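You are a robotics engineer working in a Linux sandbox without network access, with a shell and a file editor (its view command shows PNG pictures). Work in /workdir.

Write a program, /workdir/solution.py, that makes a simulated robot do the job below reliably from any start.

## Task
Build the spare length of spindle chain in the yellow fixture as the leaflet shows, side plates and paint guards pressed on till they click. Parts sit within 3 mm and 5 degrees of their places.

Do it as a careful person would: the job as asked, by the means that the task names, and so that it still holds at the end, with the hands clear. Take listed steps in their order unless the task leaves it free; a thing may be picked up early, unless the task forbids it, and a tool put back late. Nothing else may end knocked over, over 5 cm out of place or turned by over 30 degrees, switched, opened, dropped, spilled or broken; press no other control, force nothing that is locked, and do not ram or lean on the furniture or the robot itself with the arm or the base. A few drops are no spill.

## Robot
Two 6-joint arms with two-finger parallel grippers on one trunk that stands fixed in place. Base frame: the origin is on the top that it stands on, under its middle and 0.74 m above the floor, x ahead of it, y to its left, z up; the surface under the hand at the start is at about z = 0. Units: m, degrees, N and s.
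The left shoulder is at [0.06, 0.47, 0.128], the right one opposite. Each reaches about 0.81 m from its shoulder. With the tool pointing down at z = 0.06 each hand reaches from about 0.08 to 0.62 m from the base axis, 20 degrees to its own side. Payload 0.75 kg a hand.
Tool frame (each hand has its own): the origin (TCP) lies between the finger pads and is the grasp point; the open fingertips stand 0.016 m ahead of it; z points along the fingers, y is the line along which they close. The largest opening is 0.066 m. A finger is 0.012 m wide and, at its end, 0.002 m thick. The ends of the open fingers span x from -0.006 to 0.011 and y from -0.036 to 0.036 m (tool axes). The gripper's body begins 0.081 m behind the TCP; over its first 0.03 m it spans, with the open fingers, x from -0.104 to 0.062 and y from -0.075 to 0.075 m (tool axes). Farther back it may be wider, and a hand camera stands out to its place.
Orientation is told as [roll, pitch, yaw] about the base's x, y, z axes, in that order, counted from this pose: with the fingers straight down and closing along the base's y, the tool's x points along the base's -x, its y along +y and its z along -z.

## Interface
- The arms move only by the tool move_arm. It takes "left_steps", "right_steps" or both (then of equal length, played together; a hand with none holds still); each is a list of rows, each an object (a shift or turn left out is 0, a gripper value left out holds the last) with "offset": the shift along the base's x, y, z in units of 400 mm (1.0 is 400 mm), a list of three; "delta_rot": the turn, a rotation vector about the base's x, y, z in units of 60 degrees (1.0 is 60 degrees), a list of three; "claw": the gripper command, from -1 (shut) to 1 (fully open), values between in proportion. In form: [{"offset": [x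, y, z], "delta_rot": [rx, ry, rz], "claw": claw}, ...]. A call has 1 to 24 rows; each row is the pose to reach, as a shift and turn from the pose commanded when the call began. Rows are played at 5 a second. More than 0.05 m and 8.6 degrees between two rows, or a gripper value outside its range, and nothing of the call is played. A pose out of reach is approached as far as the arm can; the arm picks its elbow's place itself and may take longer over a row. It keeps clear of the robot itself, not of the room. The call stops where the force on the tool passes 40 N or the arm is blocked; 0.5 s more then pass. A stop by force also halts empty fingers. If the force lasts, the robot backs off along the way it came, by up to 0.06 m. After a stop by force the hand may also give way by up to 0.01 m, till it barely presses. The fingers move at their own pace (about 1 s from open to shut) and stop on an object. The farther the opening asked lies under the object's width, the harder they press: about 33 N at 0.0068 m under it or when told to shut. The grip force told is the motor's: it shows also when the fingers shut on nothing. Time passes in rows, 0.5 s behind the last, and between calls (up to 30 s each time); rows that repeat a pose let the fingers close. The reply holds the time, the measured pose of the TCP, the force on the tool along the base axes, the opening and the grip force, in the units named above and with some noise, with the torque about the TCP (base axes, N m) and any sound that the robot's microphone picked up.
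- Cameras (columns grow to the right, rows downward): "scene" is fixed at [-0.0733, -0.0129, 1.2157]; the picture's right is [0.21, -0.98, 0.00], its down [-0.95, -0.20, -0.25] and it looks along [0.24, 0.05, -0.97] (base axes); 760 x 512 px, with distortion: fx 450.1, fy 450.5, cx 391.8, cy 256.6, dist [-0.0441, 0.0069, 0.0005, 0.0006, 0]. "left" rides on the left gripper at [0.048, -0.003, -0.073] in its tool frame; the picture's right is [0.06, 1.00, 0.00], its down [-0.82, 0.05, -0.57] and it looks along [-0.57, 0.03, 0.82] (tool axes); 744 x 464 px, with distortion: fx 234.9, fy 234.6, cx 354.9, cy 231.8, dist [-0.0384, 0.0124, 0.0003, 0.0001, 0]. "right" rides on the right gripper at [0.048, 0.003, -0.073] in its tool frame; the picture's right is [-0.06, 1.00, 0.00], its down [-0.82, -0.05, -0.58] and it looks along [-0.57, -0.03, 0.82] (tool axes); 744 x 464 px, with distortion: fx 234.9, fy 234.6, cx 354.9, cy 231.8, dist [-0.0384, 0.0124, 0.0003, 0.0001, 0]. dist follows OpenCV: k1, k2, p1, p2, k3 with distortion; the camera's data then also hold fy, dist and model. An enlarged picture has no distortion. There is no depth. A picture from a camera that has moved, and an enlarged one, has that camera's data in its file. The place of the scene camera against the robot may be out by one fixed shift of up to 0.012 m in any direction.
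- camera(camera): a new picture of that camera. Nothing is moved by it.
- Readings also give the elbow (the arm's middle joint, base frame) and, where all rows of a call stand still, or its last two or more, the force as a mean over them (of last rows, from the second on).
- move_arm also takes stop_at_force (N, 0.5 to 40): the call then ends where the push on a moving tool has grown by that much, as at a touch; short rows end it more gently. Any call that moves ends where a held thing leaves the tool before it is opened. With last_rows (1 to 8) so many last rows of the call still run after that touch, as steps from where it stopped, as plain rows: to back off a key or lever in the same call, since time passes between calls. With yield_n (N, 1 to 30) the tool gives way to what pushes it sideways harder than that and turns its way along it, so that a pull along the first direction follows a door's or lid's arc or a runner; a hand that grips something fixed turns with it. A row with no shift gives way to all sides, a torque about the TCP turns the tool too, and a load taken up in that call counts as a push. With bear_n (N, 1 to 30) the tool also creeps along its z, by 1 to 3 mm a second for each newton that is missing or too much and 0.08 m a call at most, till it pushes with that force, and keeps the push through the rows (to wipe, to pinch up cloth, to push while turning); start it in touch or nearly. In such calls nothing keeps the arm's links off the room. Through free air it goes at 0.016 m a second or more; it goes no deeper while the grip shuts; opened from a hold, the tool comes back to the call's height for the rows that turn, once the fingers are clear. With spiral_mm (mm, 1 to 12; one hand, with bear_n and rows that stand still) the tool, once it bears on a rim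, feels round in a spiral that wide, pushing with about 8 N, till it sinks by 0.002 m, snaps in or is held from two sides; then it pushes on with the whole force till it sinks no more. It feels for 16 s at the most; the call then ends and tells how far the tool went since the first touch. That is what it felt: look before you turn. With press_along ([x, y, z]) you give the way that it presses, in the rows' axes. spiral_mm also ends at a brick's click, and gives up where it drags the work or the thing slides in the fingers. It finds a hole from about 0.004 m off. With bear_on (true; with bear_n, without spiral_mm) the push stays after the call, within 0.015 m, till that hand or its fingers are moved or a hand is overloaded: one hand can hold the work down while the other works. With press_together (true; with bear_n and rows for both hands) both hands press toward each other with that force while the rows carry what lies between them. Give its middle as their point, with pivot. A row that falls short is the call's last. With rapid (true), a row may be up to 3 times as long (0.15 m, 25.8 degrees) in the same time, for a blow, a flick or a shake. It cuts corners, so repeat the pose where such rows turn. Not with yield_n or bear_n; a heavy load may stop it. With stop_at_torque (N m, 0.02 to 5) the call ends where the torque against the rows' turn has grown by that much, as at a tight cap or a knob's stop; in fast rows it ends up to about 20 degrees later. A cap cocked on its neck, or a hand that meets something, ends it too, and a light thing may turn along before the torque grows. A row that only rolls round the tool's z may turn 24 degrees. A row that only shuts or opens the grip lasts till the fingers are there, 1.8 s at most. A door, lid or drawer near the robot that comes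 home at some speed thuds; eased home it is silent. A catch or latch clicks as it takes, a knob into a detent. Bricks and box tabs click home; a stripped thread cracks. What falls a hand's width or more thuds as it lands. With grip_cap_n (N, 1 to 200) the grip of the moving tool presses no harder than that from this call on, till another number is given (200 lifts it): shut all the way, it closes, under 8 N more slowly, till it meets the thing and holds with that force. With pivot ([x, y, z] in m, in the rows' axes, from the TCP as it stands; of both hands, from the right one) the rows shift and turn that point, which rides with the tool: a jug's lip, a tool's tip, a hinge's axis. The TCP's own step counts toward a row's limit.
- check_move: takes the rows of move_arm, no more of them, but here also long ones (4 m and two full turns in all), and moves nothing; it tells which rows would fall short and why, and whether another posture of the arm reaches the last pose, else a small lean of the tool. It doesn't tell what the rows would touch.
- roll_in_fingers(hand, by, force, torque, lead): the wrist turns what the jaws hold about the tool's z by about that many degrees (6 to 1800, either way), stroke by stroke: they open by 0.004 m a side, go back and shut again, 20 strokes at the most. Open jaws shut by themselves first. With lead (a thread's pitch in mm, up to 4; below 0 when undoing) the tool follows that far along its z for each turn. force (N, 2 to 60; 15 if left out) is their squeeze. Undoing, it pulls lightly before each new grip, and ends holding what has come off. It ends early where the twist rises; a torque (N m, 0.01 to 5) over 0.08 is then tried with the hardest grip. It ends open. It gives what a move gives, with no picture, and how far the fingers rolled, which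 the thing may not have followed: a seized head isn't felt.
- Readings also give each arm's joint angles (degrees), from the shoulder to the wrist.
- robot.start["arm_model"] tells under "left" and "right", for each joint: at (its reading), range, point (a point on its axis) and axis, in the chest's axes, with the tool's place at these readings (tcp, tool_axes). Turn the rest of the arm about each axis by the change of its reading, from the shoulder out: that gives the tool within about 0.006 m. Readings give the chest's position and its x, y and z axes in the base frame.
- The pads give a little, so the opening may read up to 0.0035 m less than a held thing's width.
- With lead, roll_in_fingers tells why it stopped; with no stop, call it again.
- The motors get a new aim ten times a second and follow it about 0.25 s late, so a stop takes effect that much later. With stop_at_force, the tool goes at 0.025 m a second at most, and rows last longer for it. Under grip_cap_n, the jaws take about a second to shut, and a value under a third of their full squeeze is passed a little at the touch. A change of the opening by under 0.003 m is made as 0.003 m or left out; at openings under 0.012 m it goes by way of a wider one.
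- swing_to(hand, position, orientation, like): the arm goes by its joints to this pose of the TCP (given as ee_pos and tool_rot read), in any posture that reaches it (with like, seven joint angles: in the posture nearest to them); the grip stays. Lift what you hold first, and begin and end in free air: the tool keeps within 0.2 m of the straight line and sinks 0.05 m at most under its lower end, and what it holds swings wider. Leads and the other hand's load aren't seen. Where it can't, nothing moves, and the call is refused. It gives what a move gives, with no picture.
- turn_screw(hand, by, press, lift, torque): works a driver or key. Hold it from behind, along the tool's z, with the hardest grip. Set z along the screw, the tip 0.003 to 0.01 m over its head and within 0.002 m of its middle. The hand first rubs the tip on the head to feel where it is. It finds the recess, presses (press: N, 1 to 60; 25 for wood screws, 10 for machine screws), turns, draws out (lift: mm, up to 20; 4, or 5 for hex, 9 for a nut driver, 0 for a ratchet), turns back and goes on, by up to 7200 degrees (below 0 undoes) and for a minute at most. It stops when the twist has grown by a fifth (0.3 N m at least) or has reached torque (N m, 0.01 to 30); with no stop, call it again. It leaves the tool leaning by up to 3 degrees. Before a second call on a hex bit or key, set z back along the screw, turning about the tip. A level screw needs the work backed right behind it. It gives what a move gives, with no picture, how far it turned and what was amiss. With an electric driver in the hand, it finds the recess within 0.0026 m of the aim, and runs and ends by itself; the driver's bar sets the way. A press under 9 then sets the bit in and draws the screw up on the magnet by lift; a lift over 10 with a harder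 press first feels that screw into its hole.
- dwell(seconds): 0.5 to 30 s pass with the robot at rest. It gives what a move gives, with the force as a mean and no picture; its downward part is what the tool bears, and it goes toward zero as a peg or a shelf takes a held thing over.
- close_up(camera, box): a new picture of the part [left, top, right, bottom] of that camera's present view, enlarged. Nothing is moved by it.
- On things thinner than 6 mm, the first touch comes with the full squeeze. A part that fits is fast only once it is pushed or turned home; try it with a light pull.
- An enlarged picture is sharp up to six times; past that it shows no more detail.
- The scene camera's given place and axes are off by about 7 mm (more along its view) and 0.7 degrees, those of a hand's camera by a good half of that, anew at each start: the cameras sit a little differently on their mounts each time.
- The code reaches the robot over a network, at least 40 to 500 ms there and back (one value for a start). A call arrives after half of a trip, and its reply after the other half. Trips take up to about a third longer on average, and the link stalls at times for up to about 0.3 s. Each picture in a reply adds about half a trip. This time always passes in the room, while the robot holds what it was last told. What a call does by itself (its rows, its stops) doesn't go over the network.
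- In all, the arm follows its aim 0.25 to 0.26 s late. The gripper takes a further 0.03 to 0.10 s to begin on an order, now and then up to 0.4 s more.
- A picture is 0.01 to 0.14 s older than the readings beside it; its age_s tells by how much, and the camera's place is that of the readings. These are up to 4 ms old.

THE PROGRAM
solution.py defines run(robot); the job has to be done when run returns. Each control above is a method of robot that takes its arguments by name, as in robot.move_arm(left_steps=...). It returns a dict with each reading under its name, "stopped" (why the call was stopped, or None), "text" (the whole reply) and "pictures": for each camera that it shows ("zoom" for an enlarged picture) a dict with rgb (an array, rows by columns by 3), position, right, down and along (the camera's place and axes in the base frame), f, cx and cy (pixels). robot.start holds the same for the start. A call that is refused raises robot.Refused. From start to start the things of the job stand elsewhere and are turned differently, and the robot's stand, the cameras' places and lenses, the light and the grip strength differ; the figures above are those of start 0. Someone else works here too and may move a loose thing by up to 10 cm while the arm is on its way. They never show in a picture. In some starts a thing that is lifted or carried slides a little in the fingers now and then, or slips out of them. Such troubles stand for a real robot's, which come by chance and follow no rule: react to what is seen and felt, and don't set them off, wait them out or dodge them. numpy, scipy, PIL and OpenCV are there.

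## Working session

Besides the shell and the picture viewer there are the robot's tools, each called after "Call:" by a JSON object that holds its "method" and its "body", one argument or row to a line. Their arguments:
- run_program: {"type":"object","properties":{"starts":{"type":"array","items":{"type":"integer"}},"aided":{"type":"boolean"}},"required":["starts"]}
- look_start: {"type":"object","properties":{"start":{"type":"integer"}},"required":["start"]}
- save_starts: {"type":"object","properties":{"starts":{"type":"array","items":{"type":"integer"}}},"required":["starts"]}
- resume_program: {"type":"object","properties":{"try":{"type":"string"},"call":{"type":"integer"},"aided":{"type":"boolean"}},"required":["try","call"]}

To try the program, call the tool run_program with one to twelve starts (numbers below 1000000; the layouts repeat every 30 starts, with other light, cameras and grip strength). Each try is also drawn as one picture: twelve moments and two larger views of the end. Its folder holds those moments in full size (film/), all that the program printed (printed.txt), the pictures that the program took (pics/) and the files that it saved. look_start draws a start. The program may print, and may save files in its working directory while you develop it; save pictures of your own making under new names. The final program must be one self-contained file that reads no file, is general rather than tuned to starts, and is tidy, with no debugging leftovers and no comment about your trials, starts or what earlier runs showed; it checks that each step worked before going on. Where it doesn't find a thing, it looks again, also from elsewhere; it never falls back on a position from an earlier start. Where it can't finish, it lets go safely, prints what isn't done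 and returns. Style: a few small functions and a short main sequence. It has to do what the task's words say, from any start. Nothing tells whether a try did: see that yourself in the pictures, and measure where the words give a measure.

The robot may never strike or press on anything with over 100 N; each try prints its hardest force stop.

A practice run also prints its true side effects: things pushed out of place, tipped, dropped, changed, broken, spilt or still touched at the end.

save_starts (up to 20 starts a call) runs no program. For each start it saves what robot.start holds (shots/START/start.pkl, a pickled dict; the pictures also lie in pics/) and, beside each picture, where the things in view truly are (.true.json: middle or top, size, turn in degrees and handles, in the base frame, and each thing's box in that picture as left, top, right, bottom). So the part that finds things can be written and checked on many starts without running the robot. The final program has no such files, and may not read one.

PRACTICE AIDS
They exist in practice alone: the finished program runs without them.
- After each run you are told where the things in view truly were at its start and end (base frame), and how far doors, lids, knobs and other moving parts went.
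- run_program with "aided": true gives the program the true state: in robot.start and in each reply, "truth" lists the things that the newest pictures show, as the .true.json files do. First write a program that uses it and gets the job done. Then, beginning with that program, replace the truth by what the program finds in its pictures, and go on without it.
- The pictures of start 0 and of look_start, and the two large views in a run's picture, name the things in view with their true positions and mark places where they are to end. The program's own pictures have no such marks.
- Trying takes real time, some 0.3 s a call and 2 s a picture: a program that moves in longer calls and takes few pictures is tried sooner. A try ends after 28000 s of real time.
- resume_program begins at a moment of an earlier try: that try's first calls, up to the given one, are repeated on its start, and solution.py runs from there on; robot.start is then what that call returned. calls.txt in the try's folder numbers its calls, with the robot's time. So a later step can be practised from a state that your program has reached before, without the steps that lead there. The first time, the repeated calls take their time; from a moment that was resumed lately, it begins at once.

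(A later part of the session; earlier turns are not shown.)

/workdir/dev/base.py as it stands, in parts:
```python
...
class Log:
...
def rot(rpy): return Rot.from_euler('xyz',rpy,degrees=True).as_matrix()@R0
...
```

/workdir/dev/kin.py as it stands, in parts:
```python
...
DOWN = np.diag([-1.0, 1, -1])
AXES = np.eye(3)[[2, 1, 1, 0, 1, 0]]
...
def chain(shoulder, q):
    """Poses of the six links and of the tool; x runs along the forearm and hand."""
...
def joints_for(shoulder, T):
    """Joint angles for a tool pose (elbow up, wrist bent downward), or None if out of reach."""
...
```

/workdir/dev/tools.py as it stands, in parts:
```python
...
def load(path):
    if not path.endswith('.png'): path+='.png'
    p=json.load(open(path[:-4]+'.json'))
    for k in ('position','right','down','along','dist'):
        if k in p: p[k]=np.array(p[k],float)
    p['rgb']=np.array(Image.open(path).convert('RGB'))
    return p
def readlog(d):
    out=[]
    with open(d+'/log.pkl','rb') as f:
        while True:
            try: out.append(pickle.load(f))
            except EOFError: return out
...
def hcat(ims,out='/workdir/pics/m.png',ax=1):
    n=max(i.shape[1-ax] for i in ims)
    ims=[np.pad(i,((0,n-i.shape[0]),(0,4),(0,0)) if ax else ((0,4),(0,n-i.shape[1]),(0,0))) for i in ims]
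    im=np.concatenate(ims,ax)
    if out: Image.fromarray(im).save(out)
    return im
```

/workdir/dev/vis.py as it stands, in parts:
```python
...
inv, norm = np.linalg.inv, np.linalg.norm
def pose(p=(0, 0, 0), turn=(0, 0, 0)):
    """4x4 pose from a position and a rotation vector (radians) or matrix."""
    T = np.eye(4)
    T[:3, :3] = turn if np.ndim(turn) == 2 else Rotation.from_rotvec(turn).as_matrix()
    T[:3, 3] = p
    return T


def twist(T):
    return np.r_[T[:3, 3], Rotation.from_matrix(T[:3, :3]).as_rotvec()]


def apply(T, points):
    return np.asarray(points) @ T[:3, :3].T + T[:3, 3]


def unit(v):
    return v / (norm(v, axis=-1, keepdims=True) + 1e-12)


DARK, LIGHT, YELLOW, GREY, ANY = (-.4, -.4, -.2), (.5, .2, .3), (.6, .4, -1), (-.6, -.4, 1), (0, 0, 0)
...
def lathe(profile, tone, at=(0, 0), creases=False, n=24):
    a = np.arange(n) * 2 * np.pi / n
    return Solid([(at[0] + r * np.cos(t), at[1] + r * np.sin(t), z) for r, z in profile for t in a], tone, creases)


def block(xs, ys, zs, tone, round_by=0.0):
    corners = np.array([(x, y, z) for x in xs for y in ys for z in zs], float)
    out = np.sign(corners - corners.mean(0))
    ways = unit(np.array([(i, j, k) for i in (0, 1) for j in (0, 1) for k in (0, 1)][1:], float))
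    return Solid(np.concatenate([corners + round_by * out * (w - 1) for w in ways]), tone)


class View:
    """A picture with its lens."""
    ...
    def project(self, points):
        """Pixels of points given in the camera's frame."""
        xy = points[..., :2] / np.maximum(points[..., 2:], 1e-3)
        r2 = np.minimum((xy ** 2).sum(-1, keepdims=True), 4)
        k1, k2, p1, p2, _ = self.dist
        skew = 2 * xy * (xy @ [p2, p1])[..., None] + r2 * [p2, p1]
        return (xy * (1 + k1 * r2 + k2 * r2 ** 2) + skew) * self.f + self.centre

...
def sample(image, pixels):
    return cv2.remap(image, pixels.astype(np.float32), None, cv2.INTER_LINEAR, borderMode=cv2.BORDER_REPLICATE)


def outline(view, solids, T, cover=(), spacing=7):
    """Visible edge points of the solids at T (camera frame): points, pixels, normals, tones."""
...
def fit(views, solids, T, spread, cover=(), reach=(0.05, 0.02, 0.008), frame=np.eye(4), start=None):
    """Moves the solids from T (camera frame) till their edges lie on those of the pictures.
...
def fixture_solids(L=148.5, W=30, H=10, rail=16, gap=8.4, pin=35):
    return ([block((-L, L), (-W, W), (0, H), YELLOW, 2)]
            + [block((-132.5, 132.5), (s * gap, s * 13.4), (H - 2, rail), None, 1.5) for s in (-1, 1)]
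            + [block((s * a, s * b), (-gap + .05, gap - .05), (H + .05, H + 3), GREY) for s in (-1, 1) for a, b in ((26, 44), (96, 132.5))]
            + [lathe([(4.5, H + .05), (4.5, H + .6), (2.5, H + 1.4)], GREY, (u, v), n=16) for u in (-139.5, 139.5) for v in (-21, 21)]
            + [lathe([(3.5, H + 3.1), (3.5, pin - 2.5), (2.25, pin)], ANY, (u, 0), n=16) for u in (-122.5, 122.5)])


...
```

View /workdir/pics/m.png

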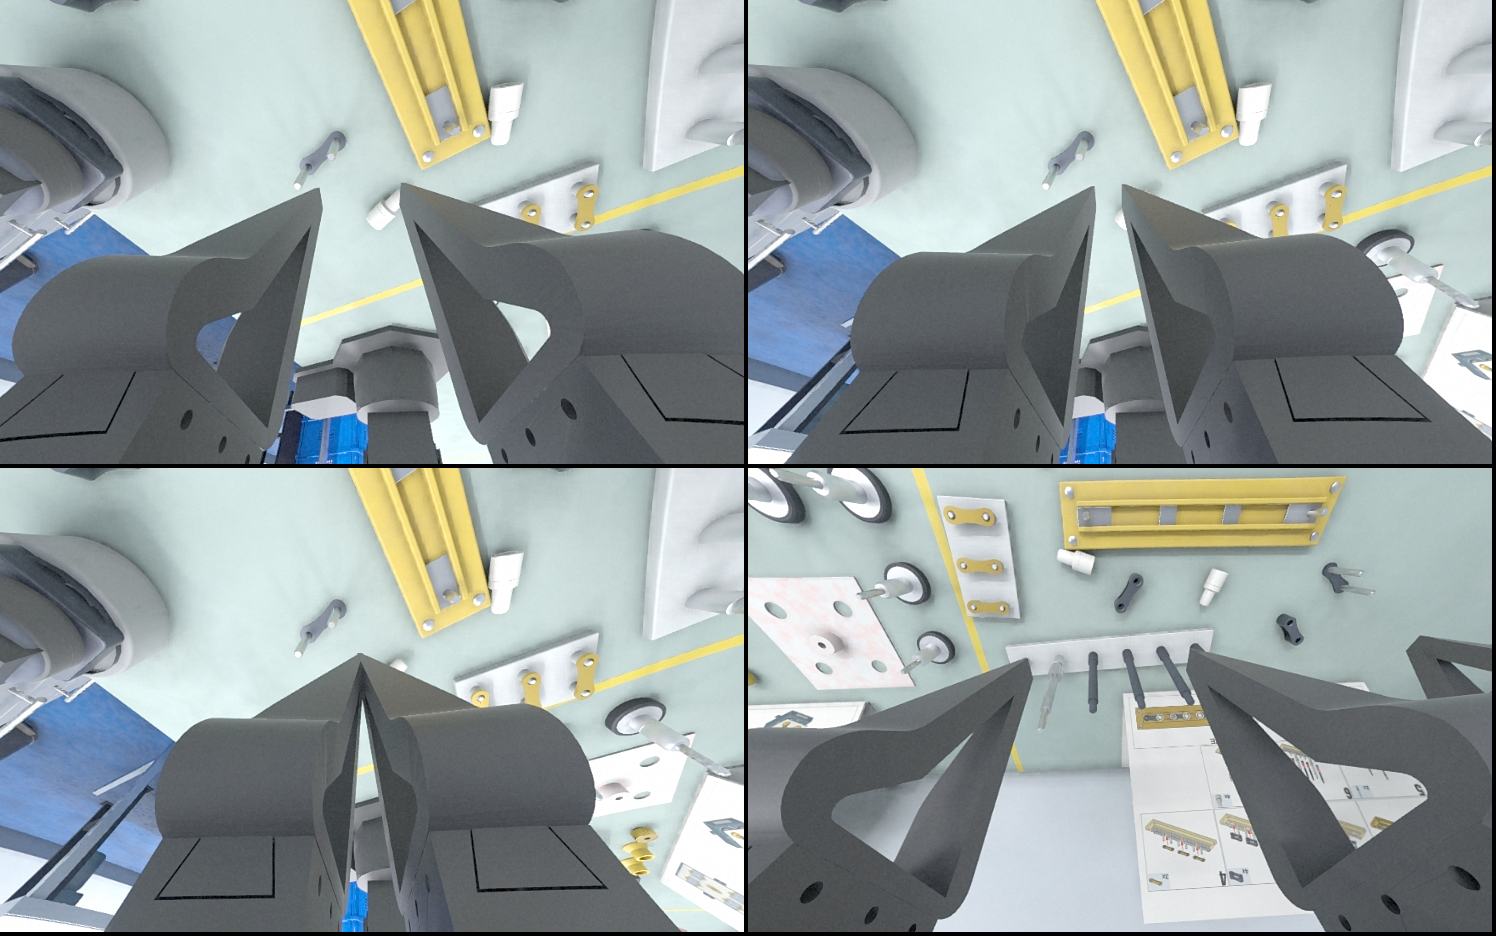

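```bash
cd /workdir
cat > dev/jarm.py <<'E'
from kin import *
from base import rot, Log
SIGN={'left':np.array([-1,1,1,-1,1,-1.]),'right':np.array([1,1,1,1,1,1.])}
class JArm:
    def __init__(s,robot,side):
        s.robot,s.side=robot,side; s.S=np.array([0.06,0.47 if side=='left' else -0.47,0.128]); s.read(robot.start); s.cmd=s.T.copy(); s.qc=s.q.copy(); s.hist=[]
    def read(s,r):
        s.r=r; s.T=pose(r[s.side+'_ee_pos'],rot(r[s.side+'_tool_rot'])); s.q=joints_for(s.S,s.T); s.gap=r[s.side+'_finger_gap']; s.F=np.array(r[s.side+'_ft_force'])
        if r['stopped']: print('STOP',r['stopped']); s.cmd=s.T.copy(); s.qc=s.q.copy()
        return r
    def swing(s,p,rpy):
        r=s.robot.swing_to(hand=s.side,position=list(p),orientation=list(rpy)); s.read(r); s.cmd=pose(p,rot(rpy)); s.qc=joints_for(s.S,s.cmd); return r
    def play(s,qs,claw=None,**kw):
        for k in range(0,len(qs),24):
            Ts=[chain(s.S,q)[-1] for q in qs[k:k+24]]
            rows=[{'offset':list((T[:3,3]-s.cmd[:3,3])/0.4),'delta_rot':list(twist(T@inv(s.cmd))[3:]/np.radians(60))} for T in Ts]
            if claw is not None:
                for r in rows: r['claw']=claw
            r=s.robot.move_arm(**{s.side+'_steps':rows},**kw); s.cmd=Ts[-1]; s.qc=np.array(qs[k:k+24][-1]); s.read(r)
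            s.hist.append((s.robot.n,np.array(qs[k:k+24]),r))
            if r['stopped']: break
        return r
    def to(s,q,hold=0,**kw):
        for n in range(1,200):
            qs=[s.qc+(q-s.qc)*i/n for i in range(n+1)]; Ts=[chain(s.S,x)[-1] for x in qs]
            if all(norm(a[:3,3]-b[:3,3])<0.04 and norm(twist(inv(a)@b)[3:])<0.14 for a,b in zip(Ts,Ts[1:])): break
        return s.play(qs[1:]+[q]*hold,**kw)
def yellow(view):
    return view.log@np.array(YELLOW,np.float32)
def find_fixture(view):
    g=np.stack(np.meshgrid(np.arange(0,0.55,0.002),np.arange(-0.35,0.4,0.002),[0.008],indexing='ij'),-1)[:,:,0]
    y=sample(yellow(view),view.project(apply(inv(view.told),g))); y=(y>np.median(y)+0.4).astype(np.float32)
    best=(-1e9,)
    for a in np.radians(np.arange(-180,0,2)):
        k=np.stack(np.meshgrid(*[np.arange(-85,86)*0.002]*2,indexing='ij'),-1); u=abs(k@[np.cos(a),np.sin(a)]); v=abs(k@[-np.sin(a),np.cos(a)])
        K=2.*((u<.1485)&(v<.03))-((u<.165)&(v<.045))
        c=cv2.filter2D(y,-1,K.astype(np.float32),borderType=cv2.BORDER_CONSTANT); i=np.unravel_index(c.argmax(),c.shape)
        if c[i]>best[0]: best=(c[i],pose([*g[i][:2],0],[0,0,a]))
    return best
E
cat > solution.py <<'E'
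import sys; sys.path.insert(0,'/workdir/dev')
from jarm import *
import pickle
def run(robot):
    robot=Log(robot)
    A={s:JArm(robot,s) for s in ('left','right')}
    park={'left':[0.34,0.3,0.25],'right':[0.32,-0.36,0.25]}
    for s in A: print(A[s].swing(park[s],[0,0,0])['text'][-300:])
    sc=View(robot.camera(camera='scene')['pictures']['scene'])
    w,F=find_fixture(sc); print(w,twist(F))
    rng=np.random.default_rng(int(abs(F[1,3])*1e4))
    for s,a in A.items():
        qp=a.qc.copy()
        for c in (1,0,1):
            a.play([a.qc],claw=c)
            robot.close_up(camera=s,box=[235,120,485,276])
        n=0; poses=[]
        while n<16:
            tilt=rng.normal(size=3)*[0.35,0.35,0]; yaw=rng.uniform(-np.pi,np.pi)
            R=pose(turn=tilt)[:3,:3]@pose(turn=[0,0,yaw])[:3,:3]@DOWN
            look=apply(F,[rng.uniform(-.08,.08),0,0.01]); d=R@unit(np.array([-0.12,0,1]))
            cam=look-d*rng.uniform(0.17,0.3); T=pose(cam-R@[0.048,0,-0.073],R)
            q=joints_for(a.S,T)
            if q is None or q[2]<-1.25 or q[4]<0.4 or q[4]>2.1 or abs(q[5])>2.9 or abs(q[3])>1.5 or q[1]<-0.1: continue
            ok=True
            for t in np.linspace(0,1,15):
                Ti=chain(a.S,a.qc+(q-a.qc)*t)[-1]
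                P=apply(Ti,np.array([[0,.04,.016],[0,-.04,.016],[.03,.08,-.07],[-.03,.08,-.07],[.03,-.08,-.07],[-.03,-.08,-.07],[-.13,0,-.1],[.07,0,-.07],[0,0,-.2]]))
                if (P[:,2]<0.075).any() or ((P[:,0]>0.34)&(P[:,2]<0.2)).any() or (np.hypot(P[:,0],P[:,1])<0.13).any() or (P[:,0]>0.5).any(): ok=False
            if not ok: continue
            a.to(q,hold=6); robot.camera(camera=s); n+=1
        a.to(joints_for(a.S,pose([0.27,0.05 if s=='left' else -0.1,0.2],DOWN)))
        q0=joints_for(a.S,pose([0.25,0.02 if s=='left' else -0.05,0.1],DOWN)); a.to(q0,hold=8)
        a.hist.append((robot.n,None,'ramp'))
        for k in list(range(1,9))+list(range(7,-9,-1))+list(range(-7,1)):
            a.play([q0+np.radians(0.2*k)]*2)
        a.hist.append((robot.n,None,'creep'))
        a.play([q0+np.radians(1.5)])
        for i in range(6): a.play([a.qc])
        a.hist.append((robot.n,None,'dither'))
        for i in range(4):
            q1=q0+np.radians(rng.uniform(-1,1,6))
            a.play([q1+np.radians(1.2)*(1-j/10)*(-1)**j for j in range(10) for _ in range(2)]+[q1]*2)
        a.to(joints_for(a.S,pose([0.27,0.05 if s=='left' else -0.1,0.24],DOWN))); a.to(qp)
    pickle.dump((F,{s:A[s].hist for s in A}),open('hist.pkl','wb'))
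E
```

```text
(no output)
```

Call:
{"method": "run_program", "body": {
  "starts": [1,8,12]
}}

```text
start 1: the program ran to its end; ended at 308 s after 182 calls; force stops 0; side effects: none; picture: runs/007_start1/film.png
truly, at the start (base frame, m): pin link middle [0.17, 0.048, 0.023], turned 111.0 degrees; pin link middle [0.318, 0.362, 0.023], turned -31.0 degrees; pin link middle [0.234, 0.355, 0.023], turned -151.0 degrees; roller link middle [0.346, 0.277, 0.009], turned -34.0 degrees; roller link middle [0.142, 0.147, 0.009], turned -113.0 degrees; roller link middle [0.335, 0.434, 0.009], turned 89.0 degrees; roller link middle [0.38, 0.372, 0.009], turned 62.0 degrees; black spindle middle [0.388, 0.148, 0.077], turned 88.0 degrees; silver spindle middle [0.381, -0.052, 0.089], turned 88.0 degrees; black spindle middle [0.386, 0.098, 0.077], turned 88.0 degrees; black spindle middle [0.384, 0.048, 0.077], turned 88.0 degrees; silver spindle middle [0.379, -0.102, 0.089], turned 88.0 degrees; black spindle middle [0.382, -0.002, 0.077], turned 88.0 degrees; side plate middle [0.181, -0.129, 0.022], turned -82.0 degrees; side plate middle [0.227, -0.122, 0.022], turned -82.0 degrees; side plate middle [0.272, -0.115, 0.022], turned -82.0 degrees
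truly, at the end (base frame, m): pin link middle [0.17, 0.048, 0.023], turned 111.0 degrees; pin link middle [0.318, 0.362, 0.023], turned -31.0 degrees; pin link middle [0.234, 0.355, 0.023], turned -151.0 degrees; roller link middle [0.346, 0.277, 0.009], turned -34.0 degrees; roller link middle [0.142, 0.147, 0.009], turned -113.0 degrees; roller link middle [0.335, 0.434, 0.009], turned 89.0 degrees; roller link middle [0.38, 0.372, 0.009], turned 62.0 degrees; black spindle middle [0.388, 0.148, 0.077], turned 88.0 degrees; silver spindle middle [0.381, -0.052, 0.089], turned 88.0 degrees; black spindle middle [0.386, 0.098, 0.077], turned 88.0 degrees; black spindle middle [0.384, 0.048, 0.077], turned 88.0 degrees; silver spindle middle [0.379, -0.102, 0.089], turned 88.0 degrees; black spindle middle [0.382, -0.002, 0.077], turned 88.0 degrees; side plate middle [0.181, -0.129, 0.022], turned -82.0 degrees; side plate middle [0.227, -0.122, 0.022], turned -82.0 degrees; side plate middle [0.272, -0.115, 0.022], turned -82.0 degrees
.1, 1.9, 0.0]
right_ft_torque: [-0.02, 0.0, -0.02]
right_finger_gap: 0.066
right_gripper_force: 0.1
right_joint angles: [54.8, 34.6, 0.0, 35.2, 0.1, 111.7, 54.2]
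right_elbow: [0.186, -0.291, 0.3409]
chest position: [0.0, -0.0001, 0.128]
chest axes: [[1.0, 0.0, 0.0], [0.0, 1.0, 0.0], [0.0, 0.0, 1.0]]
.9, 1.2, 1.0]
right_ft_torque: [0.01, 0.02, -0.06]
right_finger_gap: 0.066
right_gripper_force: 0.0
right_joint angles: [23.3, -13.3, 0.0, 101.1, 0.0, 93.5, 23.1]
right_elbow: [0.05, -0.474, 0.4339]
chest position: [0.0, -0.0001, 0.128]
chest axes: [[1.0, 0.0, 0.0], [0.0, 1.0, 0.0], [0.0, 0.0, 1.0]]
3653.0 [ 0.238       0.102       0.          0.          0.         -1.57079633]

start 8: the program ran to its end; ended at 336 s after 184 calls; force stops 0; side effects: none; picture: runs/007_start8/film.png
truly, at the start (base frame, m): pin link middle [0.379, 0.262, 0.023], turned -41.0 degrees; pin link middle [0.115, 0.213, 0.023], turned -40.0 degrees; pin link middle [0.138, 0.013, 0.023], turned -171.0 degrees; roller link middle [0.311, -0.048, 0.009], turned 86.0 degrees; roller link middle [0.141, -0.039, 0.009], turned -140.0 degrees; roller link middle [0.261, 0.229, 0.009], turned 84.0 degrees; roller link middle [0.437, 0.068, 0.009], turned -80.0 degrees; black spindle middle [0.407, -0.045, 0.077], turned 99.0 degrees; silver spindle middle [0.44, -0.242, 0.089], turned 99.0 degrees; black spindle middle [0.415, -0.094, 0.077], turned 99.0 degrees; black spindle middle [0.424, -0.143, 0.077], turned 99.0 degrees; silver spindle middle [0.448, -0.291, 0.089], turned 99.0 degrees; black spindle middle [0.432, -0.192, 0.077], turned 99.0 degrees; side plate middle [0.228, -0.266, 0.022], turned -87.0 degrees; side plate middle [0.274, -0.264, 0.022], turned -87.0 degrees; side plate middle [0.32, -0.261, 0.022], turned -87.0 degrees
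truly, at the end (base frame, m): pin link middle [0.379, 0.262, 0.023], turned -41.0 degrees; pin link middle [0.115, 0.213, 0.023], turned -40.0 degrees; pin link middle [0.138, 0.013, 0.023], turned -171.0 degrees; roller link middle [0.311, -0.048, 0.009], turned 86.0 degrees; roller link middle [0.141, -0.039, 0.009], turned -140.0 degrees; roller link middle [0.261, 0.229, 0.009], turned 84.0 degrees; roller link middle [0.437, 0.068, 0.009], turned -80.0 degrees; black spindle middle [0.407, -0.045, 0.077], turned 99.0 degrees; silver spindle middle [0.44, -0.242, 0.089], turned 99.0 degrees; black spindle middle [0.415, -0.094, 0.077], turned 99.0 degrees; black spindle middle [0.424, -0.143, 0.077], turned 99.0 degrees; silver spindle middle [0.448, -0.291, 0.089], turned 99.0 degrees; black spindle middle [0.432, -0.192, 0.077], turned 99.0 degrees; side plate middle [0.228, -0.266, 0.022], turned -87.0 degrees; side plate middle [0.274, -0.264, 0.022], turned -87.0 degrees; side plate middle [0.32, -0.261, 0.022], turned -87.0 degrees
, -1.0, -1.8]
right_ft_torque: [0.0, -0.03, 0.0]
right_finger_gap: 0.0661
right_gripper_force: 0.1
right_joint angles: [50.2, 7.6, 0.0, 69.9, 0.0, 103.7, 50.0]
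right_elbow: [0.1229, -0.3938, 0.4179]
chest position: [0.0002, 0.0, 0.1281]
chest axes: [[1.0, 0.0, 0.0], [0.0, 1.0, 0.0], [0.0, 0.0, 1.0]]
 1.1, 0.7]
right_ft_torque: [-0.03, 0.0, 0.01]
right_finger_gap: 0.0661
right_gripper_force: 0.1
right_joint angles: [23.4, -13.4, 0.0, 101.3, -0.2, 93.3, 23.2]
right_elbow: [0.0488, -0.475, 0.4339]
chest position: [0.0002, 0.0, 0.1281]
chest axes: [[1.0, 0.0, 0.0], [0.0, 1.0, 0.0], [0.0, 0.0, 1.0]]
3218.0 [ 0.252      -0.004       0.         -0.         -0.         -1.60570291]

start 12: the program ran to its end; ended at 302 s after 179 calls; force stops 0; side effects: none; picture: runs/007_start12/film.png
truly, at the start (base frame, m): pin link middle [0.341, 0.071, 0.023], turned -130.0 degrees; pin link middle [0.136, 0.163, 0.023], turned 2.0 degrees; pin link middle [0.185, 0.114, 0.023], turned 50.0 degrees; roller link middle [0.269, 0.234, 0.009], turned 179.0 degrees; roller link middle [0.301, 0.319, 0.009], turned 85.0 degrees; roller link middle [0.297, 0.178, 0.009], turned -47.0 degrees; roller link middle [0.358, -0.007, 0.009], turned 16.0 degrees; black spindle middle [0.425, 0.011, 0.077], turned 91.0 degrees; silver spindle middle [0.43, -0.188, 0.089], turned 91.0 degrees; black spindle middle [0.426, -0.039, 0.077], turned 91.0 degrees; black spindle middle [0.427, -0.088, 0.077], turned 91.0 degrees; silver spindle middle [0.431, -0.238, 0.089], turned 91.0 degrees; black spindle middle [0.428, -0.138, 0.077], turned 91.0 degrees; side plate middle [0.119, -0.224, 0.022], turned -96.0 degrees; side plate middle [0.165, -0.228, 0.022], turned -96.0 degrees; side plate middle [0.211, -0.233, 0.022], turned -96.0 degrees
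truly, at the end (base frame, m): pin link middle [0.341, 0.071, 0.023], turned -130.0 degrees; pin link middle [0.136, 0.163, 0.023], turned 2.0 degrees; pin link middle [0.185, 0.114, 0.023], turned 50.0 degrees; roller link middle [0.269, 0.234, 0.009], turned 179.0 degrees; roller link middle [0.301, 0.319, 0.009], turned 85.0 degrees; roller link middle [0.297, 0.178, 0.009], turned -47.0 degrees; roller link middle [0.358, -0.007, 0.009], turned 16.0 degrees; black spindle middle [0.425, 0.011, 0.077], turned 91.0 degrees; silver spindle middle [0.43, -0.188, 0.089], turned 91.0 degrees; black spindle middle [0.426, -0.039, 0.077], turned 91.0 degrees; black spindle middle [0.427, -0.088, 0.077], turned 91.0 degrees; silver spindle middle [0.431, -0.238, 0.089], turned 91.0 degrees; black spindle middle [0.428, -0.138, 0.077], turned 91.0 degrees; side plate middle [0.119, -0.224, 0.022], turned -96.0 degrees; side plate middle [0.165, -0.228, 0.022], turned -96.0 degrees; side plate middle [0.211, -0.233, 0.022], turned -96.0 degrees
0.3, -0.2]
right_ft_torque: [-0.05, 0.01, -0.06]
right_finger_gap: 0.066
right_gripper_force: 0.1
right_joint angles: [50.6, 8.9, 0.0, 80.1, 0.1, 92.4, 50.3]
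right_elbow: [0.127, -0.388, 0.4149]
chest position: [-0.0001, 0.0001, 0.1279]
chest axes: [[1.0, 0.0, 0.0], [0.0, 1.0, 0.0], [0.0, 0.0, 1.0]]
right_ft_torque: [-0.02, -0.05, -0.02]
right_finger_gap: 0.066
right_gripper_force: 0.0
right_joint angles: [23.1, -13.4, 0.0, 101.2, 0.1, 93.1, 23.0]
right_elbow: [0.0489, -0.474, 0.434]
chest position: [-0.0001, 0.0001, 0.1279]
chest axes: [[1.0, -0.0001, 0.0], [0.0001, 1.0, 0.0], [0.0, 0.0, 1.0]]
3646.0 [ 0.272      -0.012       0.          0.          0.         -1.57079633]
```

```bash
cd /workdir; ls runs; cd dev; python3 - <<'E'
from tools import *
for d in sorted(glob.glob('/workdir/runs/*'))[-3:]:
    L=readlog(d); print(d,L[0][4]%10000,L[-1][4]%10000)
    for nm in ('move_arm','camera','close_up'):
        print(nm,np.mean([b[4]-a[4] for a,b in zip(L,L[1:]) if b[1]==nm]))
E
```

```text
002_start2
003_start2
004_start2
005_start10
006_start10
007_start1
007_start12
007_start8
/workdir/runs/007_start1 2503.9698305130005 3062.9197130203247
move_arm 3.5068677807530615
camera 1.5333449985041763
close_up 1.2626280387242634
/workdir/runs/007_start12 2504.963671207428 3063.142590522766
move_arm 3.547552438749783
camera 1.6936904444839016
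close_up 1.3193763891855876
/workdir/runs/007_start8 2505.627445936203 3101.6782550811768
move_arm 3.676500355447089
camera 1.666607972347375
close_up 1.4251224199930828
```

```bash
cd /workdir
cd dev; cat > t6.py <<'E'
from tools import *
from jarm import *
from scipy.optimize import least_squares
FX=fixture_solids()
data={}
for d in sorted(glob.glob('/workdir/runs/007*')):
    F,H=pickle.load(open(d+'/hist.pkl','rb'))
    L=readlog(d); fs={s:sorted(glob.glob(d+'/pics/*_%s.png'%s))[1:] for s in H}
    for s in H:
        S=np.array([0.06,0.47 if s=='left' else -0.47,0.128]); out=[]
        cams=[(a,b) for a,b in zip(L,L[1:]) if b[1]=='camera' and b[2]['camera']==s]
        for (a,b),f in zip(cams,fs[s]):
            v=View(load(f)); T0=inv(v.told)@F
            T,sc,err=fit([v],FX,T0,[.02]*3+[.08]*3,reach=(0.2,0.1,0.05,0.02,0.01),frame=inv(T0))
            Tt=pose(a[3][s+'_ee_pos'],rot(a[3][s+'_tool_rot']))
            out.append(dict(f=f,T=T,sc=sc,err=err,told=v.told,q=joints_for(S,Tt),tool=Tt,S=S,F=F,read=a[3][s+'_joint angles']))
        data[d[-7:],s]=out
        print(d,s,np.round([o['sc'] for o in out],2))
        print(np.round(np.mean([twist(inv(o['tool'])@o['told']) for o in out],0),4),np.round(np.std([twist(inv(o['tool'])@o['told']) for o in out],0),4))
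        print(np.round(np.degrees(out[0]['q']),2),out[0]['read'])
pickle.dump(data,open('cal.pkl','wb'))
E
python3 t6.py
cat > t7.py <<'E'
from tools import *
from jarm import *
np.set_printoptions(linewidth=200,suppress=True,precision=2)
import sys
d='/workdir/runs/007_start'+sys.argv[1]; s=sys.argv[2]
F,H=pickle.load(open(d+'/hist.pkl','rb')); S=np.array([0.06,0.47 if s=='left' else -0.47,0.128])
on=False; last=None
for n,qs,r in H[s]:
    if qs is None:
        print(r); on=True
        if r=='ramp': q0=last
        continue
    last=qs[-1]
    if on:
        q=joints_for(S,pose(r[s+'_ee_pos'],rot(r[s+'_tool_rot'])))
        print('%.1f'%r['time'],'%5.2f'%np.degrees(qs[-1]-q0)[0],np.degrees(q-qs[-1]),np.array(r[s+'_ft_force']))
E
python3 t7.py 1 left
```

```text
/workdir/runs/007_start1 left [0.74 0.68 0.77 0.78 0.77 0.77 0.74 0.59 0.77 0.58 0.64 0.73 0.76 0.78
 0.63 0.75]
[ 0.0476 -0.0031 -0.0722 -0.4907 -0.4614  1.4588] [0.0007 0.001  0.0003 0.0006 0.0008 0.0006]
[ -72.15   23.56  -12.57   14.62  104.3  -146.01] [72.2, 23.6, 0.0, 77.4, -14.6, 104.2, 145.9]
/workdir/runs/007_start1 right [0.79 0.8  0.57 0.31 0.75 0.57 0.79 0.75 0.79 0.51 0.72 0.69 0.8  0.82
 0.79 0.8 ]
[ 0.048   0.0028 -0.0728 -0.4692 -0.4978  1.5738] [0.0007 0.0007 0.0002 0.0008 0.0008 0.0004]
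[ 72.95  45.98 -63.76  -3.06 106.53   0.48] [72.9, 46.2, 0.0, 26.0, -3.0, 106.6, 0.4]
/workdir/runs/007_start12 left [0.85 0.75 0.81 0.8  0.81 0.76 0.78 0.62 0.79 0.76 0.7  0.73 0.78 0.79
 0.68 0.68]
[ 0.0485 -0.0024 -0.0723 -0.4904 -0.4616  1.4606] [0.0007 0.0012 0.0005 0.0012 0.0012 0.0006]
[ -70.14    5.01    7.87   11.01   58.89 -106.48] [70.1, 5.1, 0.0, 97.7, -11.0, 58.9, 106.4]
/workdir/runs/007_start12 right [0.8  0.81 0.81 0.65 0.77 0.78 0.8  0.59 0.65 0.71 0.69 0.73 0.78 0.79
 0.79 0.77]
[ 0.0478  0.0035 -0.0725 -0.4693 -0.4987  1.5753] [0.0008 0.0007 0.0002 0.0009 0.0011 0.0007]
[ 71.79  44.67 -61.44  -7.82 112.96 -54.23] [71.8, 44.7, 0.0, 28.6, -7.8, 112.9, -54.2]
/workdir/runs/007_start8 left [0.79 0.82 0.63 0.64 0.77 0.77 0.73 0.81 0.72 0.76 0.78 0.77 0.57 0.74
 0.78 0.64]
[ 0.0476 -0.0031 -0.0718 -0.4904 -0.4622  1.4594] [0.0007 0.0009 0.0003 0.0014 0.0016 0.0008]
[-74.93   5.62  11.03  19.02  60.28 -86.49] [74.9, 5.7, 0.0, 100.9, -19.0, 60.3, 86.4]
/workdir/runs/007_start8 right [0.79 0.8  0.79 0.78 0.63 0.73 0.63 0.8  0.8  0.73 0.59 0.75 0.68 0.66
 0.63 0.71]
[ 0.0474  0.003  -0.0726 -0.47   -0.4977  1.5738] [0.0011 0.0006 0.0003 0.0011 0.0016 0.0007]
[ 80.86  43.12 -54.04 -21.01 109.03  83.83] [80.9, 43.2, 0.0, 35.9, -21.0, 109.0, 83.8]
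ramp
90.3  0.20 [-0.01  0.6   0.11 -0.1  -0.05 -0.03] [-0.3 -0.3  0.8]
91.3  0.40 [-0.16  0.54  0.21 -0.09 -0.22 -0.12] [ 0.3 -0.9  0.9]
92.3  0.60 [-0.16  0.48  0.26 -0.23 -0.19 -0.23] [ 0.5 -1.5  0.3]
93.3  0.80 [-0.3   0.57  0.32  0.03 -0.15 -0.47] [ 0.  -0.1  0.8]
94.3  1.00 [-0.13  0.6   0.29 -0.2   0.14 -0.38] [-0.8  1.4  0.8]
95.3  1.20 [-0.23  0.55  0.41 -0.12  0.   -0.14] [-0.4  0.8  0.7]
96.3  1.40 [-0.34  0.57  0.17 -0.1   0.08 -0.29] [-0.3  0.5  0.9]
97.3  1.60 [-0.36  0.49  0.26 -0.03 -0.2  -0.48] [ 0.5 -1.4  0.4]
98.3  1.40 [-0.15  0.7   0.46  0.07  0.02 -0.25] [ 0.3 -0.2  0.5]
99.3  1.20 [ 0.05  0.84  0.73 -0.05  0.02 -0.07] [-0.3 -0.5 -0.3]
100.3  1.00 [ 0.28  1.02  0.93 -0.15  0.05  0.24] [-0.3  1.3 -0.3]
101.3  0.80 [0.23 1.2  1.01 0.03 0.17 0.18] [-0.8  1.  -1.8]
102.4  0.60 [0.26 1.46 0.98 0.25 0.09 0.3 ] [ 0.1  0.4 -1.2]
103.4  0.40 [0.15 1.55 0.95 0.08 0.13 0.17] [-1.  -0.3  0.9]
104.4  0.20 [0.27 1.73 0.91 0.11 0.22 0.33] [ 0.9 -0.2 -0.4]
105.4  0.00 [ 0.28  1.93  0.91 -0.04  0.33  0.52] [ 0.7  0.  -1.4]
106.4 -0.20 [0.2  2.02 0.83 0.09 0.29 0.45] [ 0.9  0.5 -0.9]
107.4 -0.40 [ 0.39  1.95  0.86 -0.14  0.23  0.23] [ 0.4 -0.7 -1.2]
108.4 -0.60 [0.15 1.93 0.88 0.   0.2  0.19] [ 0.3  0.5 -1.5]
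109.4 -0.80 [0.27 1.92 0.67 0.02 0.33 0.35] [ 0.8 -0.1  0.3]
110.4 -1.00 [ 0.37  1.97  0.79 -0.07  0.34  0.5 ] [ 0.6  0.4 -1.4]
111.4 -1.20 [ 0.33  2.    0.67 -0.04  0.34  0.59] [-0.2 -1.2 -1.5]
112.4 -1.40 [0.26 2.05 0.73 0.02 0.44 0.15] [ 1.3  0.  -1.4]
113.5 -1.60 [ 0.26  1.62  0.87 -0.02 -0.08  0.2 ] [ 0.7  0.4 -2.2]
114.5 -1.40 [ 0.06  1.43  0.54 -0.22  0.37 -0.01] [-0.6  1.5  0.2]
115.5 -1.20 [-0.18  1.21  0.47  0.09 -0.02 -0.25] [-0.2 -0.7 -0.1]
116.5 -1.00 [-0.21  1.07  0.16 -0.09  0.14 -0.39] [-0.1 -0.5  0.2]
117.5 -0.80 [-0.35  0.85  0.19  0.05  0.04 -0.49] [-0.2 -1.   0.4]
118.5 -0.60 [-0.3   0.66  0.42 -0.14 -0.29 -0.55] [ 0.5 -1.8  0.7]
119.5 -0.40 [-0.41  0.54  0.28 -0.08  0.03 -0.31] [-0.8  0.2 -0.5]
120.5 -0.20 [-0.41  0.42  0.15 -0.03  0.02 -0.36] [-0.9 -0.3  0.9]
121.6  0.00 [-0.11  0.43  0.09 -0.26 -0.08 -0.15] [ 0.2 -0.5  1.1]
creep
122.5  1.50 [-0.01  0.35  0.11 -0.48 -0.14  0.01] [-0.2 -0.2  0.5]
123.3  1.50 [-0.05  0.41  0.17 -0.22 -0.15 -0.1 ] [-0.4  0.4  0.9]
124.1  1.50 [-0.04  0.38  0.25 -0.22 -0.21 -0.09] [ 0.6 -0.3  0.6]
124.9  1.50 [-0.05  0.44  0.2  -0.18 -0.12 -0.11] [-0.1 -0.1  0.6]
125.7  1.50 [-0.05  0.43  0.28 -0.18 -0.19 -0.12] [ 0.4 -0.4  0.7]
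126.5  1.50 [-0.01  0.45  0.28 -0.27 -0.17 -0.06] [ 0.3 -0.1  1.4]
127.3  1.50 [-0.02  0.44  0.34 -0.27 -0.22 -0.06] [-0.1 -0.6 -0.1]
dither
132.3 -0.64 [ 0.06  1.1   0.57 -0.3   0.36  0.15] [-0.4  1.9 -0.3]
137.3 -0.66 [ 0.02  1.07  0.66 -0.12 -0.06 -0.01] [-0.7  0.6 -0.6]
142.3 -0.03 [ 0.05  1.39  0.55 -0.06  0.    0.04] [ 0.2  1.1 -1.3]
147.4 -0.89 [-0.04  1.21  0.35 -0.06 -0.01  0.04] [ 1.2 -1.3  0.7]
148.8  3.67 [-0.14  1.54  1.49 -0.05 -0.44 -0.13] [-0.1 -0.1 -0.5]
151.0 35.85 [-0.27  1.05  0.19 -0.04  0.15 -0.57] [ 2.6 -1.1  1.6]
```

```bash
cd /workdir/dev; cat > t8.py <<'E'
from tools import *
from kin import *
from scipy.optimize import least_squares
np.set_printoptions(linewidth=220,suppress=True,precision=2)
data=pickle.load(open('cal.pkl','rb'))
MOUNT={s:np.mean([[twist(inv(o['tool'])@o['told']) for o in data[k]] for k in data if k[1]==s],(0,1)) for s in ('left','right')}
MOUNT={s:pose(m[:3],m[3:]) for s,m in MOUNT.items()}
MASS=[(1,(0.02,0,0.2),0.8),(2,(0.1,0,0),0.32),(3,(0.05,0,0),0.41),(4,(0.045,0,0.01),0.12),(5,(0.11,0,0.015),0.6)]
def grav(S,q):
    L=chain(S,q); tau=np.zeros(6)
    for k,c,m in MASS:
        P=apply(L[k],c)
        for j in range(k+1): tau[j]+=np.cross(P-L[j][:3,3],[0,0,-9.81*m])@(L[j][:3,:3]@AXES[j])
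    return tau
def resid(x,st,mode):
    F=pose([x[0],x[1],0],[0,0,x[2]]); r=[]
    for i,s in enumerate(('left','right')):
        p=x[3+24*i:27+24*i]
        for o in data[st,s]:
            if o['sc']<0.66: continue
            if 'qq' not in o: o['qq']=joints_for(o['S'],o['told']@inv(MOUNT[s])); o['tau']=grav(o['S'],o['qq'])
            q=o['qq']+p[:6]+(mode>0)*p[12:18]*o['tau']+(mode>1)*p[18:24]*np.tanh(o['tau']/0.05)
            C=chain(o['S'],q)[-1]@MOUNT[s]@pose(p[6:9],p[9:12])
            Cm=F@inv(o['T'])
            # compare at the fixture
            D=inv(C)@Cm; e=twist(D); e[:3]=apply(D,o['T'][:3,3])-o['T'][:3,3]
            r.append(e/[.001,.001,.001,.005,.005,.005])
    pr=np.r_[[1,1,1],np.tile(np.r_[[.08]*6,[.003]*3,[.008]*3,[.03]*6,[.01]*6],2)]
    return np.r_[np.ravel(r),(x*(np.arange(len(x))>2))/pr]
if __name__=='__main__':
  for st in sorted(set(k[0] for k in data)):
    F=data[st,'left'][0]['F']
    for mode in (0,1,2):
        x0=np.r_[F[:2,3],twist(F)[5],np.zeros(48)]
        R=least_squares(resid,x0,args=(st,mode),loss='soft_l1',x_scale=0.01); x=R.x
        r=R.fun[:-51].reshape(-1,6)
        print(st,mode,'rms mm',r[:,:3].std(0),'deg',np.degrees(r[:,3:].std(0)*.005),'F',x[:2]*1000,np.degrees(x[2]).round(2))
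        if mode==2:
          for i in (0,1):
            p=x[3+24*i:27+24*i]; print('   off',np.degrees(p[:6]),'cam',p[6:9]*1000,np.degrees(p[9:12]),'comp',np.degrees(p[13:18]),'bl',np.degrees(p[21:]))
E
python3 t8.py
```

```text
_start1 0 rms mm [0.99 1.31 1.42] deg [0.96 0.63 0.72] F [254.89  90.63] -90.28
_start1 1 rms mm [1.   1.34 1.17] deg [0.95 0.62 0.73] F [256.64  90.9 ] -90.28
_start1 2 rms mm [0.92 1.42 1.13] deg [0.93 0.61 0.72] F [257.16  91.01] -90.22
   off [-2.15  1.64 -4.36  4.99 -1.73  0.38] cam [ 1.81  0.71 -6.52] [ 0.07 -0.43 -0.31] comp [ 0.03  1.04 -1.29 -0.47  0.  ] bl [ 0.26 -0.    0.  ]
   off [-0.76  0.34  0.26  2.61 -0.74  3.23] cam [ 0.94 -1.22  2.81] [0.25 0.45 0.28] comp [-0.07  0.04  0.69  0.49 -0.15] bl [-0.06 -0.09 -0.35]
_start8 0 rms mm [0.45 0.41 0.67] deg [0.61 0.32 0.47] F [259.34 -12.4 ] -90.18
_start8 1 rms mm [0.51 0.39 0.78] deg [0.57 0.26 0.41] F [259.08 -11.78] -90.2
_start8 2 rms mm [0.53 0.37 0.78] deg [0.57 0.25 0.38] F [258.78 -11.96] -90.22
   off [-0.01  0.4   0.13 -1.74 -1.14  0.17] cam [-0.83 -0.21  3.55] [-0.07 -0.2  -0.11] comp [ 0.03 -0.11 -0.31 -0.36  0.  ] bl [-0.09  0.01  0.01]
   off [ 0.11  0.48  0.2  -0.64 -1.06 -1.58] cam [ 2.41 -0.42  1.19] [ 0.11 -0.   -0.06] comp [-0.    0.12 -0.68 -0.72 -0.22] bl [-0.01  0.01 -0.29]
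start12 0 rms mm [0.51 0.35 0.73] deg [0.35 0.24 0.28] F [257.1   -6.05] -89.26
start12 1 rms mm [0.42 0.35 0.65] deg [0.34 0.24 0.28] F [257.98  -6.41] -89.28
start12 2 rms mm [0.43 0.36 0.63] deg [0.34 0.24 0.27] F [257.7   -6.38] -89.29
   off [-0.18 -0.07  0.46  1.89  0.32  1.35] cam [ 3.68 -2.03 -0.  ] [0.03 0.52 0.23] comp [-0.02 -0.02 -0.03  0.29 -0.1 ] bl [-0.03 -0.01 -0.17]
   off [-0.08  0.23  0.51  0.87 -0.05 -1.21] cam [ 2.44 -2.65  3.66] [-0.12 -0.08 -0.11] comp [-0.01 -0.19 -0.51  0.24  0.09] bl [0.07 0.12 0.21]
```

```bash
cd /workdir/dev; cat > t9.py <<'E'
from tools import *
from vis import *
from scipy.optimize import least_squares
import vis
np.set_printoptions(linewidth=220,suppress=True,precision=2)
names='L W H rail gap pin rb rr sp s1 s2 s3 s4 ru rv rrad rh'.split()
p0=np.array([148.5,30,10,16,8.4,35,2,1.5,3,26,44,96,132.5,139.5,21,4.5,.6])
def fx(p):
    L,W,H,rail,gap,pin,rb,rr,sp,s1,s2,s3,s4,ru,rv,rrad,rh=p
    return ([block((-L, L), (-W, W), (0, H), YELLOW, rb)]
            + [block((-132.5, 132.5), (s * gap, s * 13.4), (H - 2, rail), None, rr) for s in (-1, 1)]
            + [block((s * a, s * b), (-gap + .05, gap - .05), (H + .05, H + sp), GREY) for s in (-1, 1) for a, b in ((s1, s2), (s3, s4))]
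            + [lathe([(rrad, H + .05), (rrad, H + rh), (2.5, H + rh+.8)], GREY, (u, v), n=16) for u in (-ru, ru) for v in (-rv, rv)]
            + [lathe([(3.5, H + sp+.1), (3.5, pin - 2.5), (2.25, pin)], ANY, (u, 0), n=16) for u in (-122.5, 122.5)])
if __name__=='__main__':
    FX=fx(p0)
    d='/workdir/runs/004_start2/pics/'
    vs=[View(load(d+n)) for n in ('091_left','092_zoom','093_zoom','094_zoom')]
    F=pose([0.25,-0.008,0],[0,0,np.radians(-90.3)]); T0=inv(vs[0].told)@F
    T,sc,err=fit(vs[:1],FX,T0,[.02]*3+[.08]*3,reach=(0.2,0.1,0.05,0.02,0.01),frame=inv(T0))
    T2,sc,err=fit(vs,FX,T,[.02]*3+[.08]*3,reach=(0.02,0.01,0.005),frame=inv(T0)); print(sc,twist(inv(T)@T2)*1000)
    def dr(v,FX,T):
        im=v.rgb.copy()
        for p in outline(v,FX,T,spacing=6)[1]: cv2.circle(im,tuple(np.round(p*16).astype(int)),10,(255,0,0),-1,cv2.LINE_AA,4)
        return im
    ims=[dr(v,FX,T2) for v in vs[1:3]]
    d='/workdir/runs/005_start10/pics/'
    vs=[View(load(d+n)) for n in ('000_scene','013_zoom','014_zoom','015_zoom')]
    from jarm import find_fixture
    F=find_fixture(vs[0])[1];T0=inv(vs[0].told)@F
    T,sc,err=fit(vs[:1],FX,T0,[.03]*3+[.03]*3,reach=(0.03,0.02,0.01))
    T2,sc,err=fit(vs,FX,T,[.02]*3+[.03]*3,reach=(0.004,0.002,0.001)); print(sc,twist(inv(T)@T2)*1000)
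    hcat([hcat(ims,None),hcat([dr(vs[1],FX,T2),dr(vs[3],FX,T2)],None)],ax=0)
E
python3 t9.py
```

```text
0.5602470243028983 [-0.06  0.33 -0.17 -8.97 -1.14 -1.15]
0.6087668108840151 [ 14.69 -14.64   6.55   8.28  -7.89 -19.77]
```

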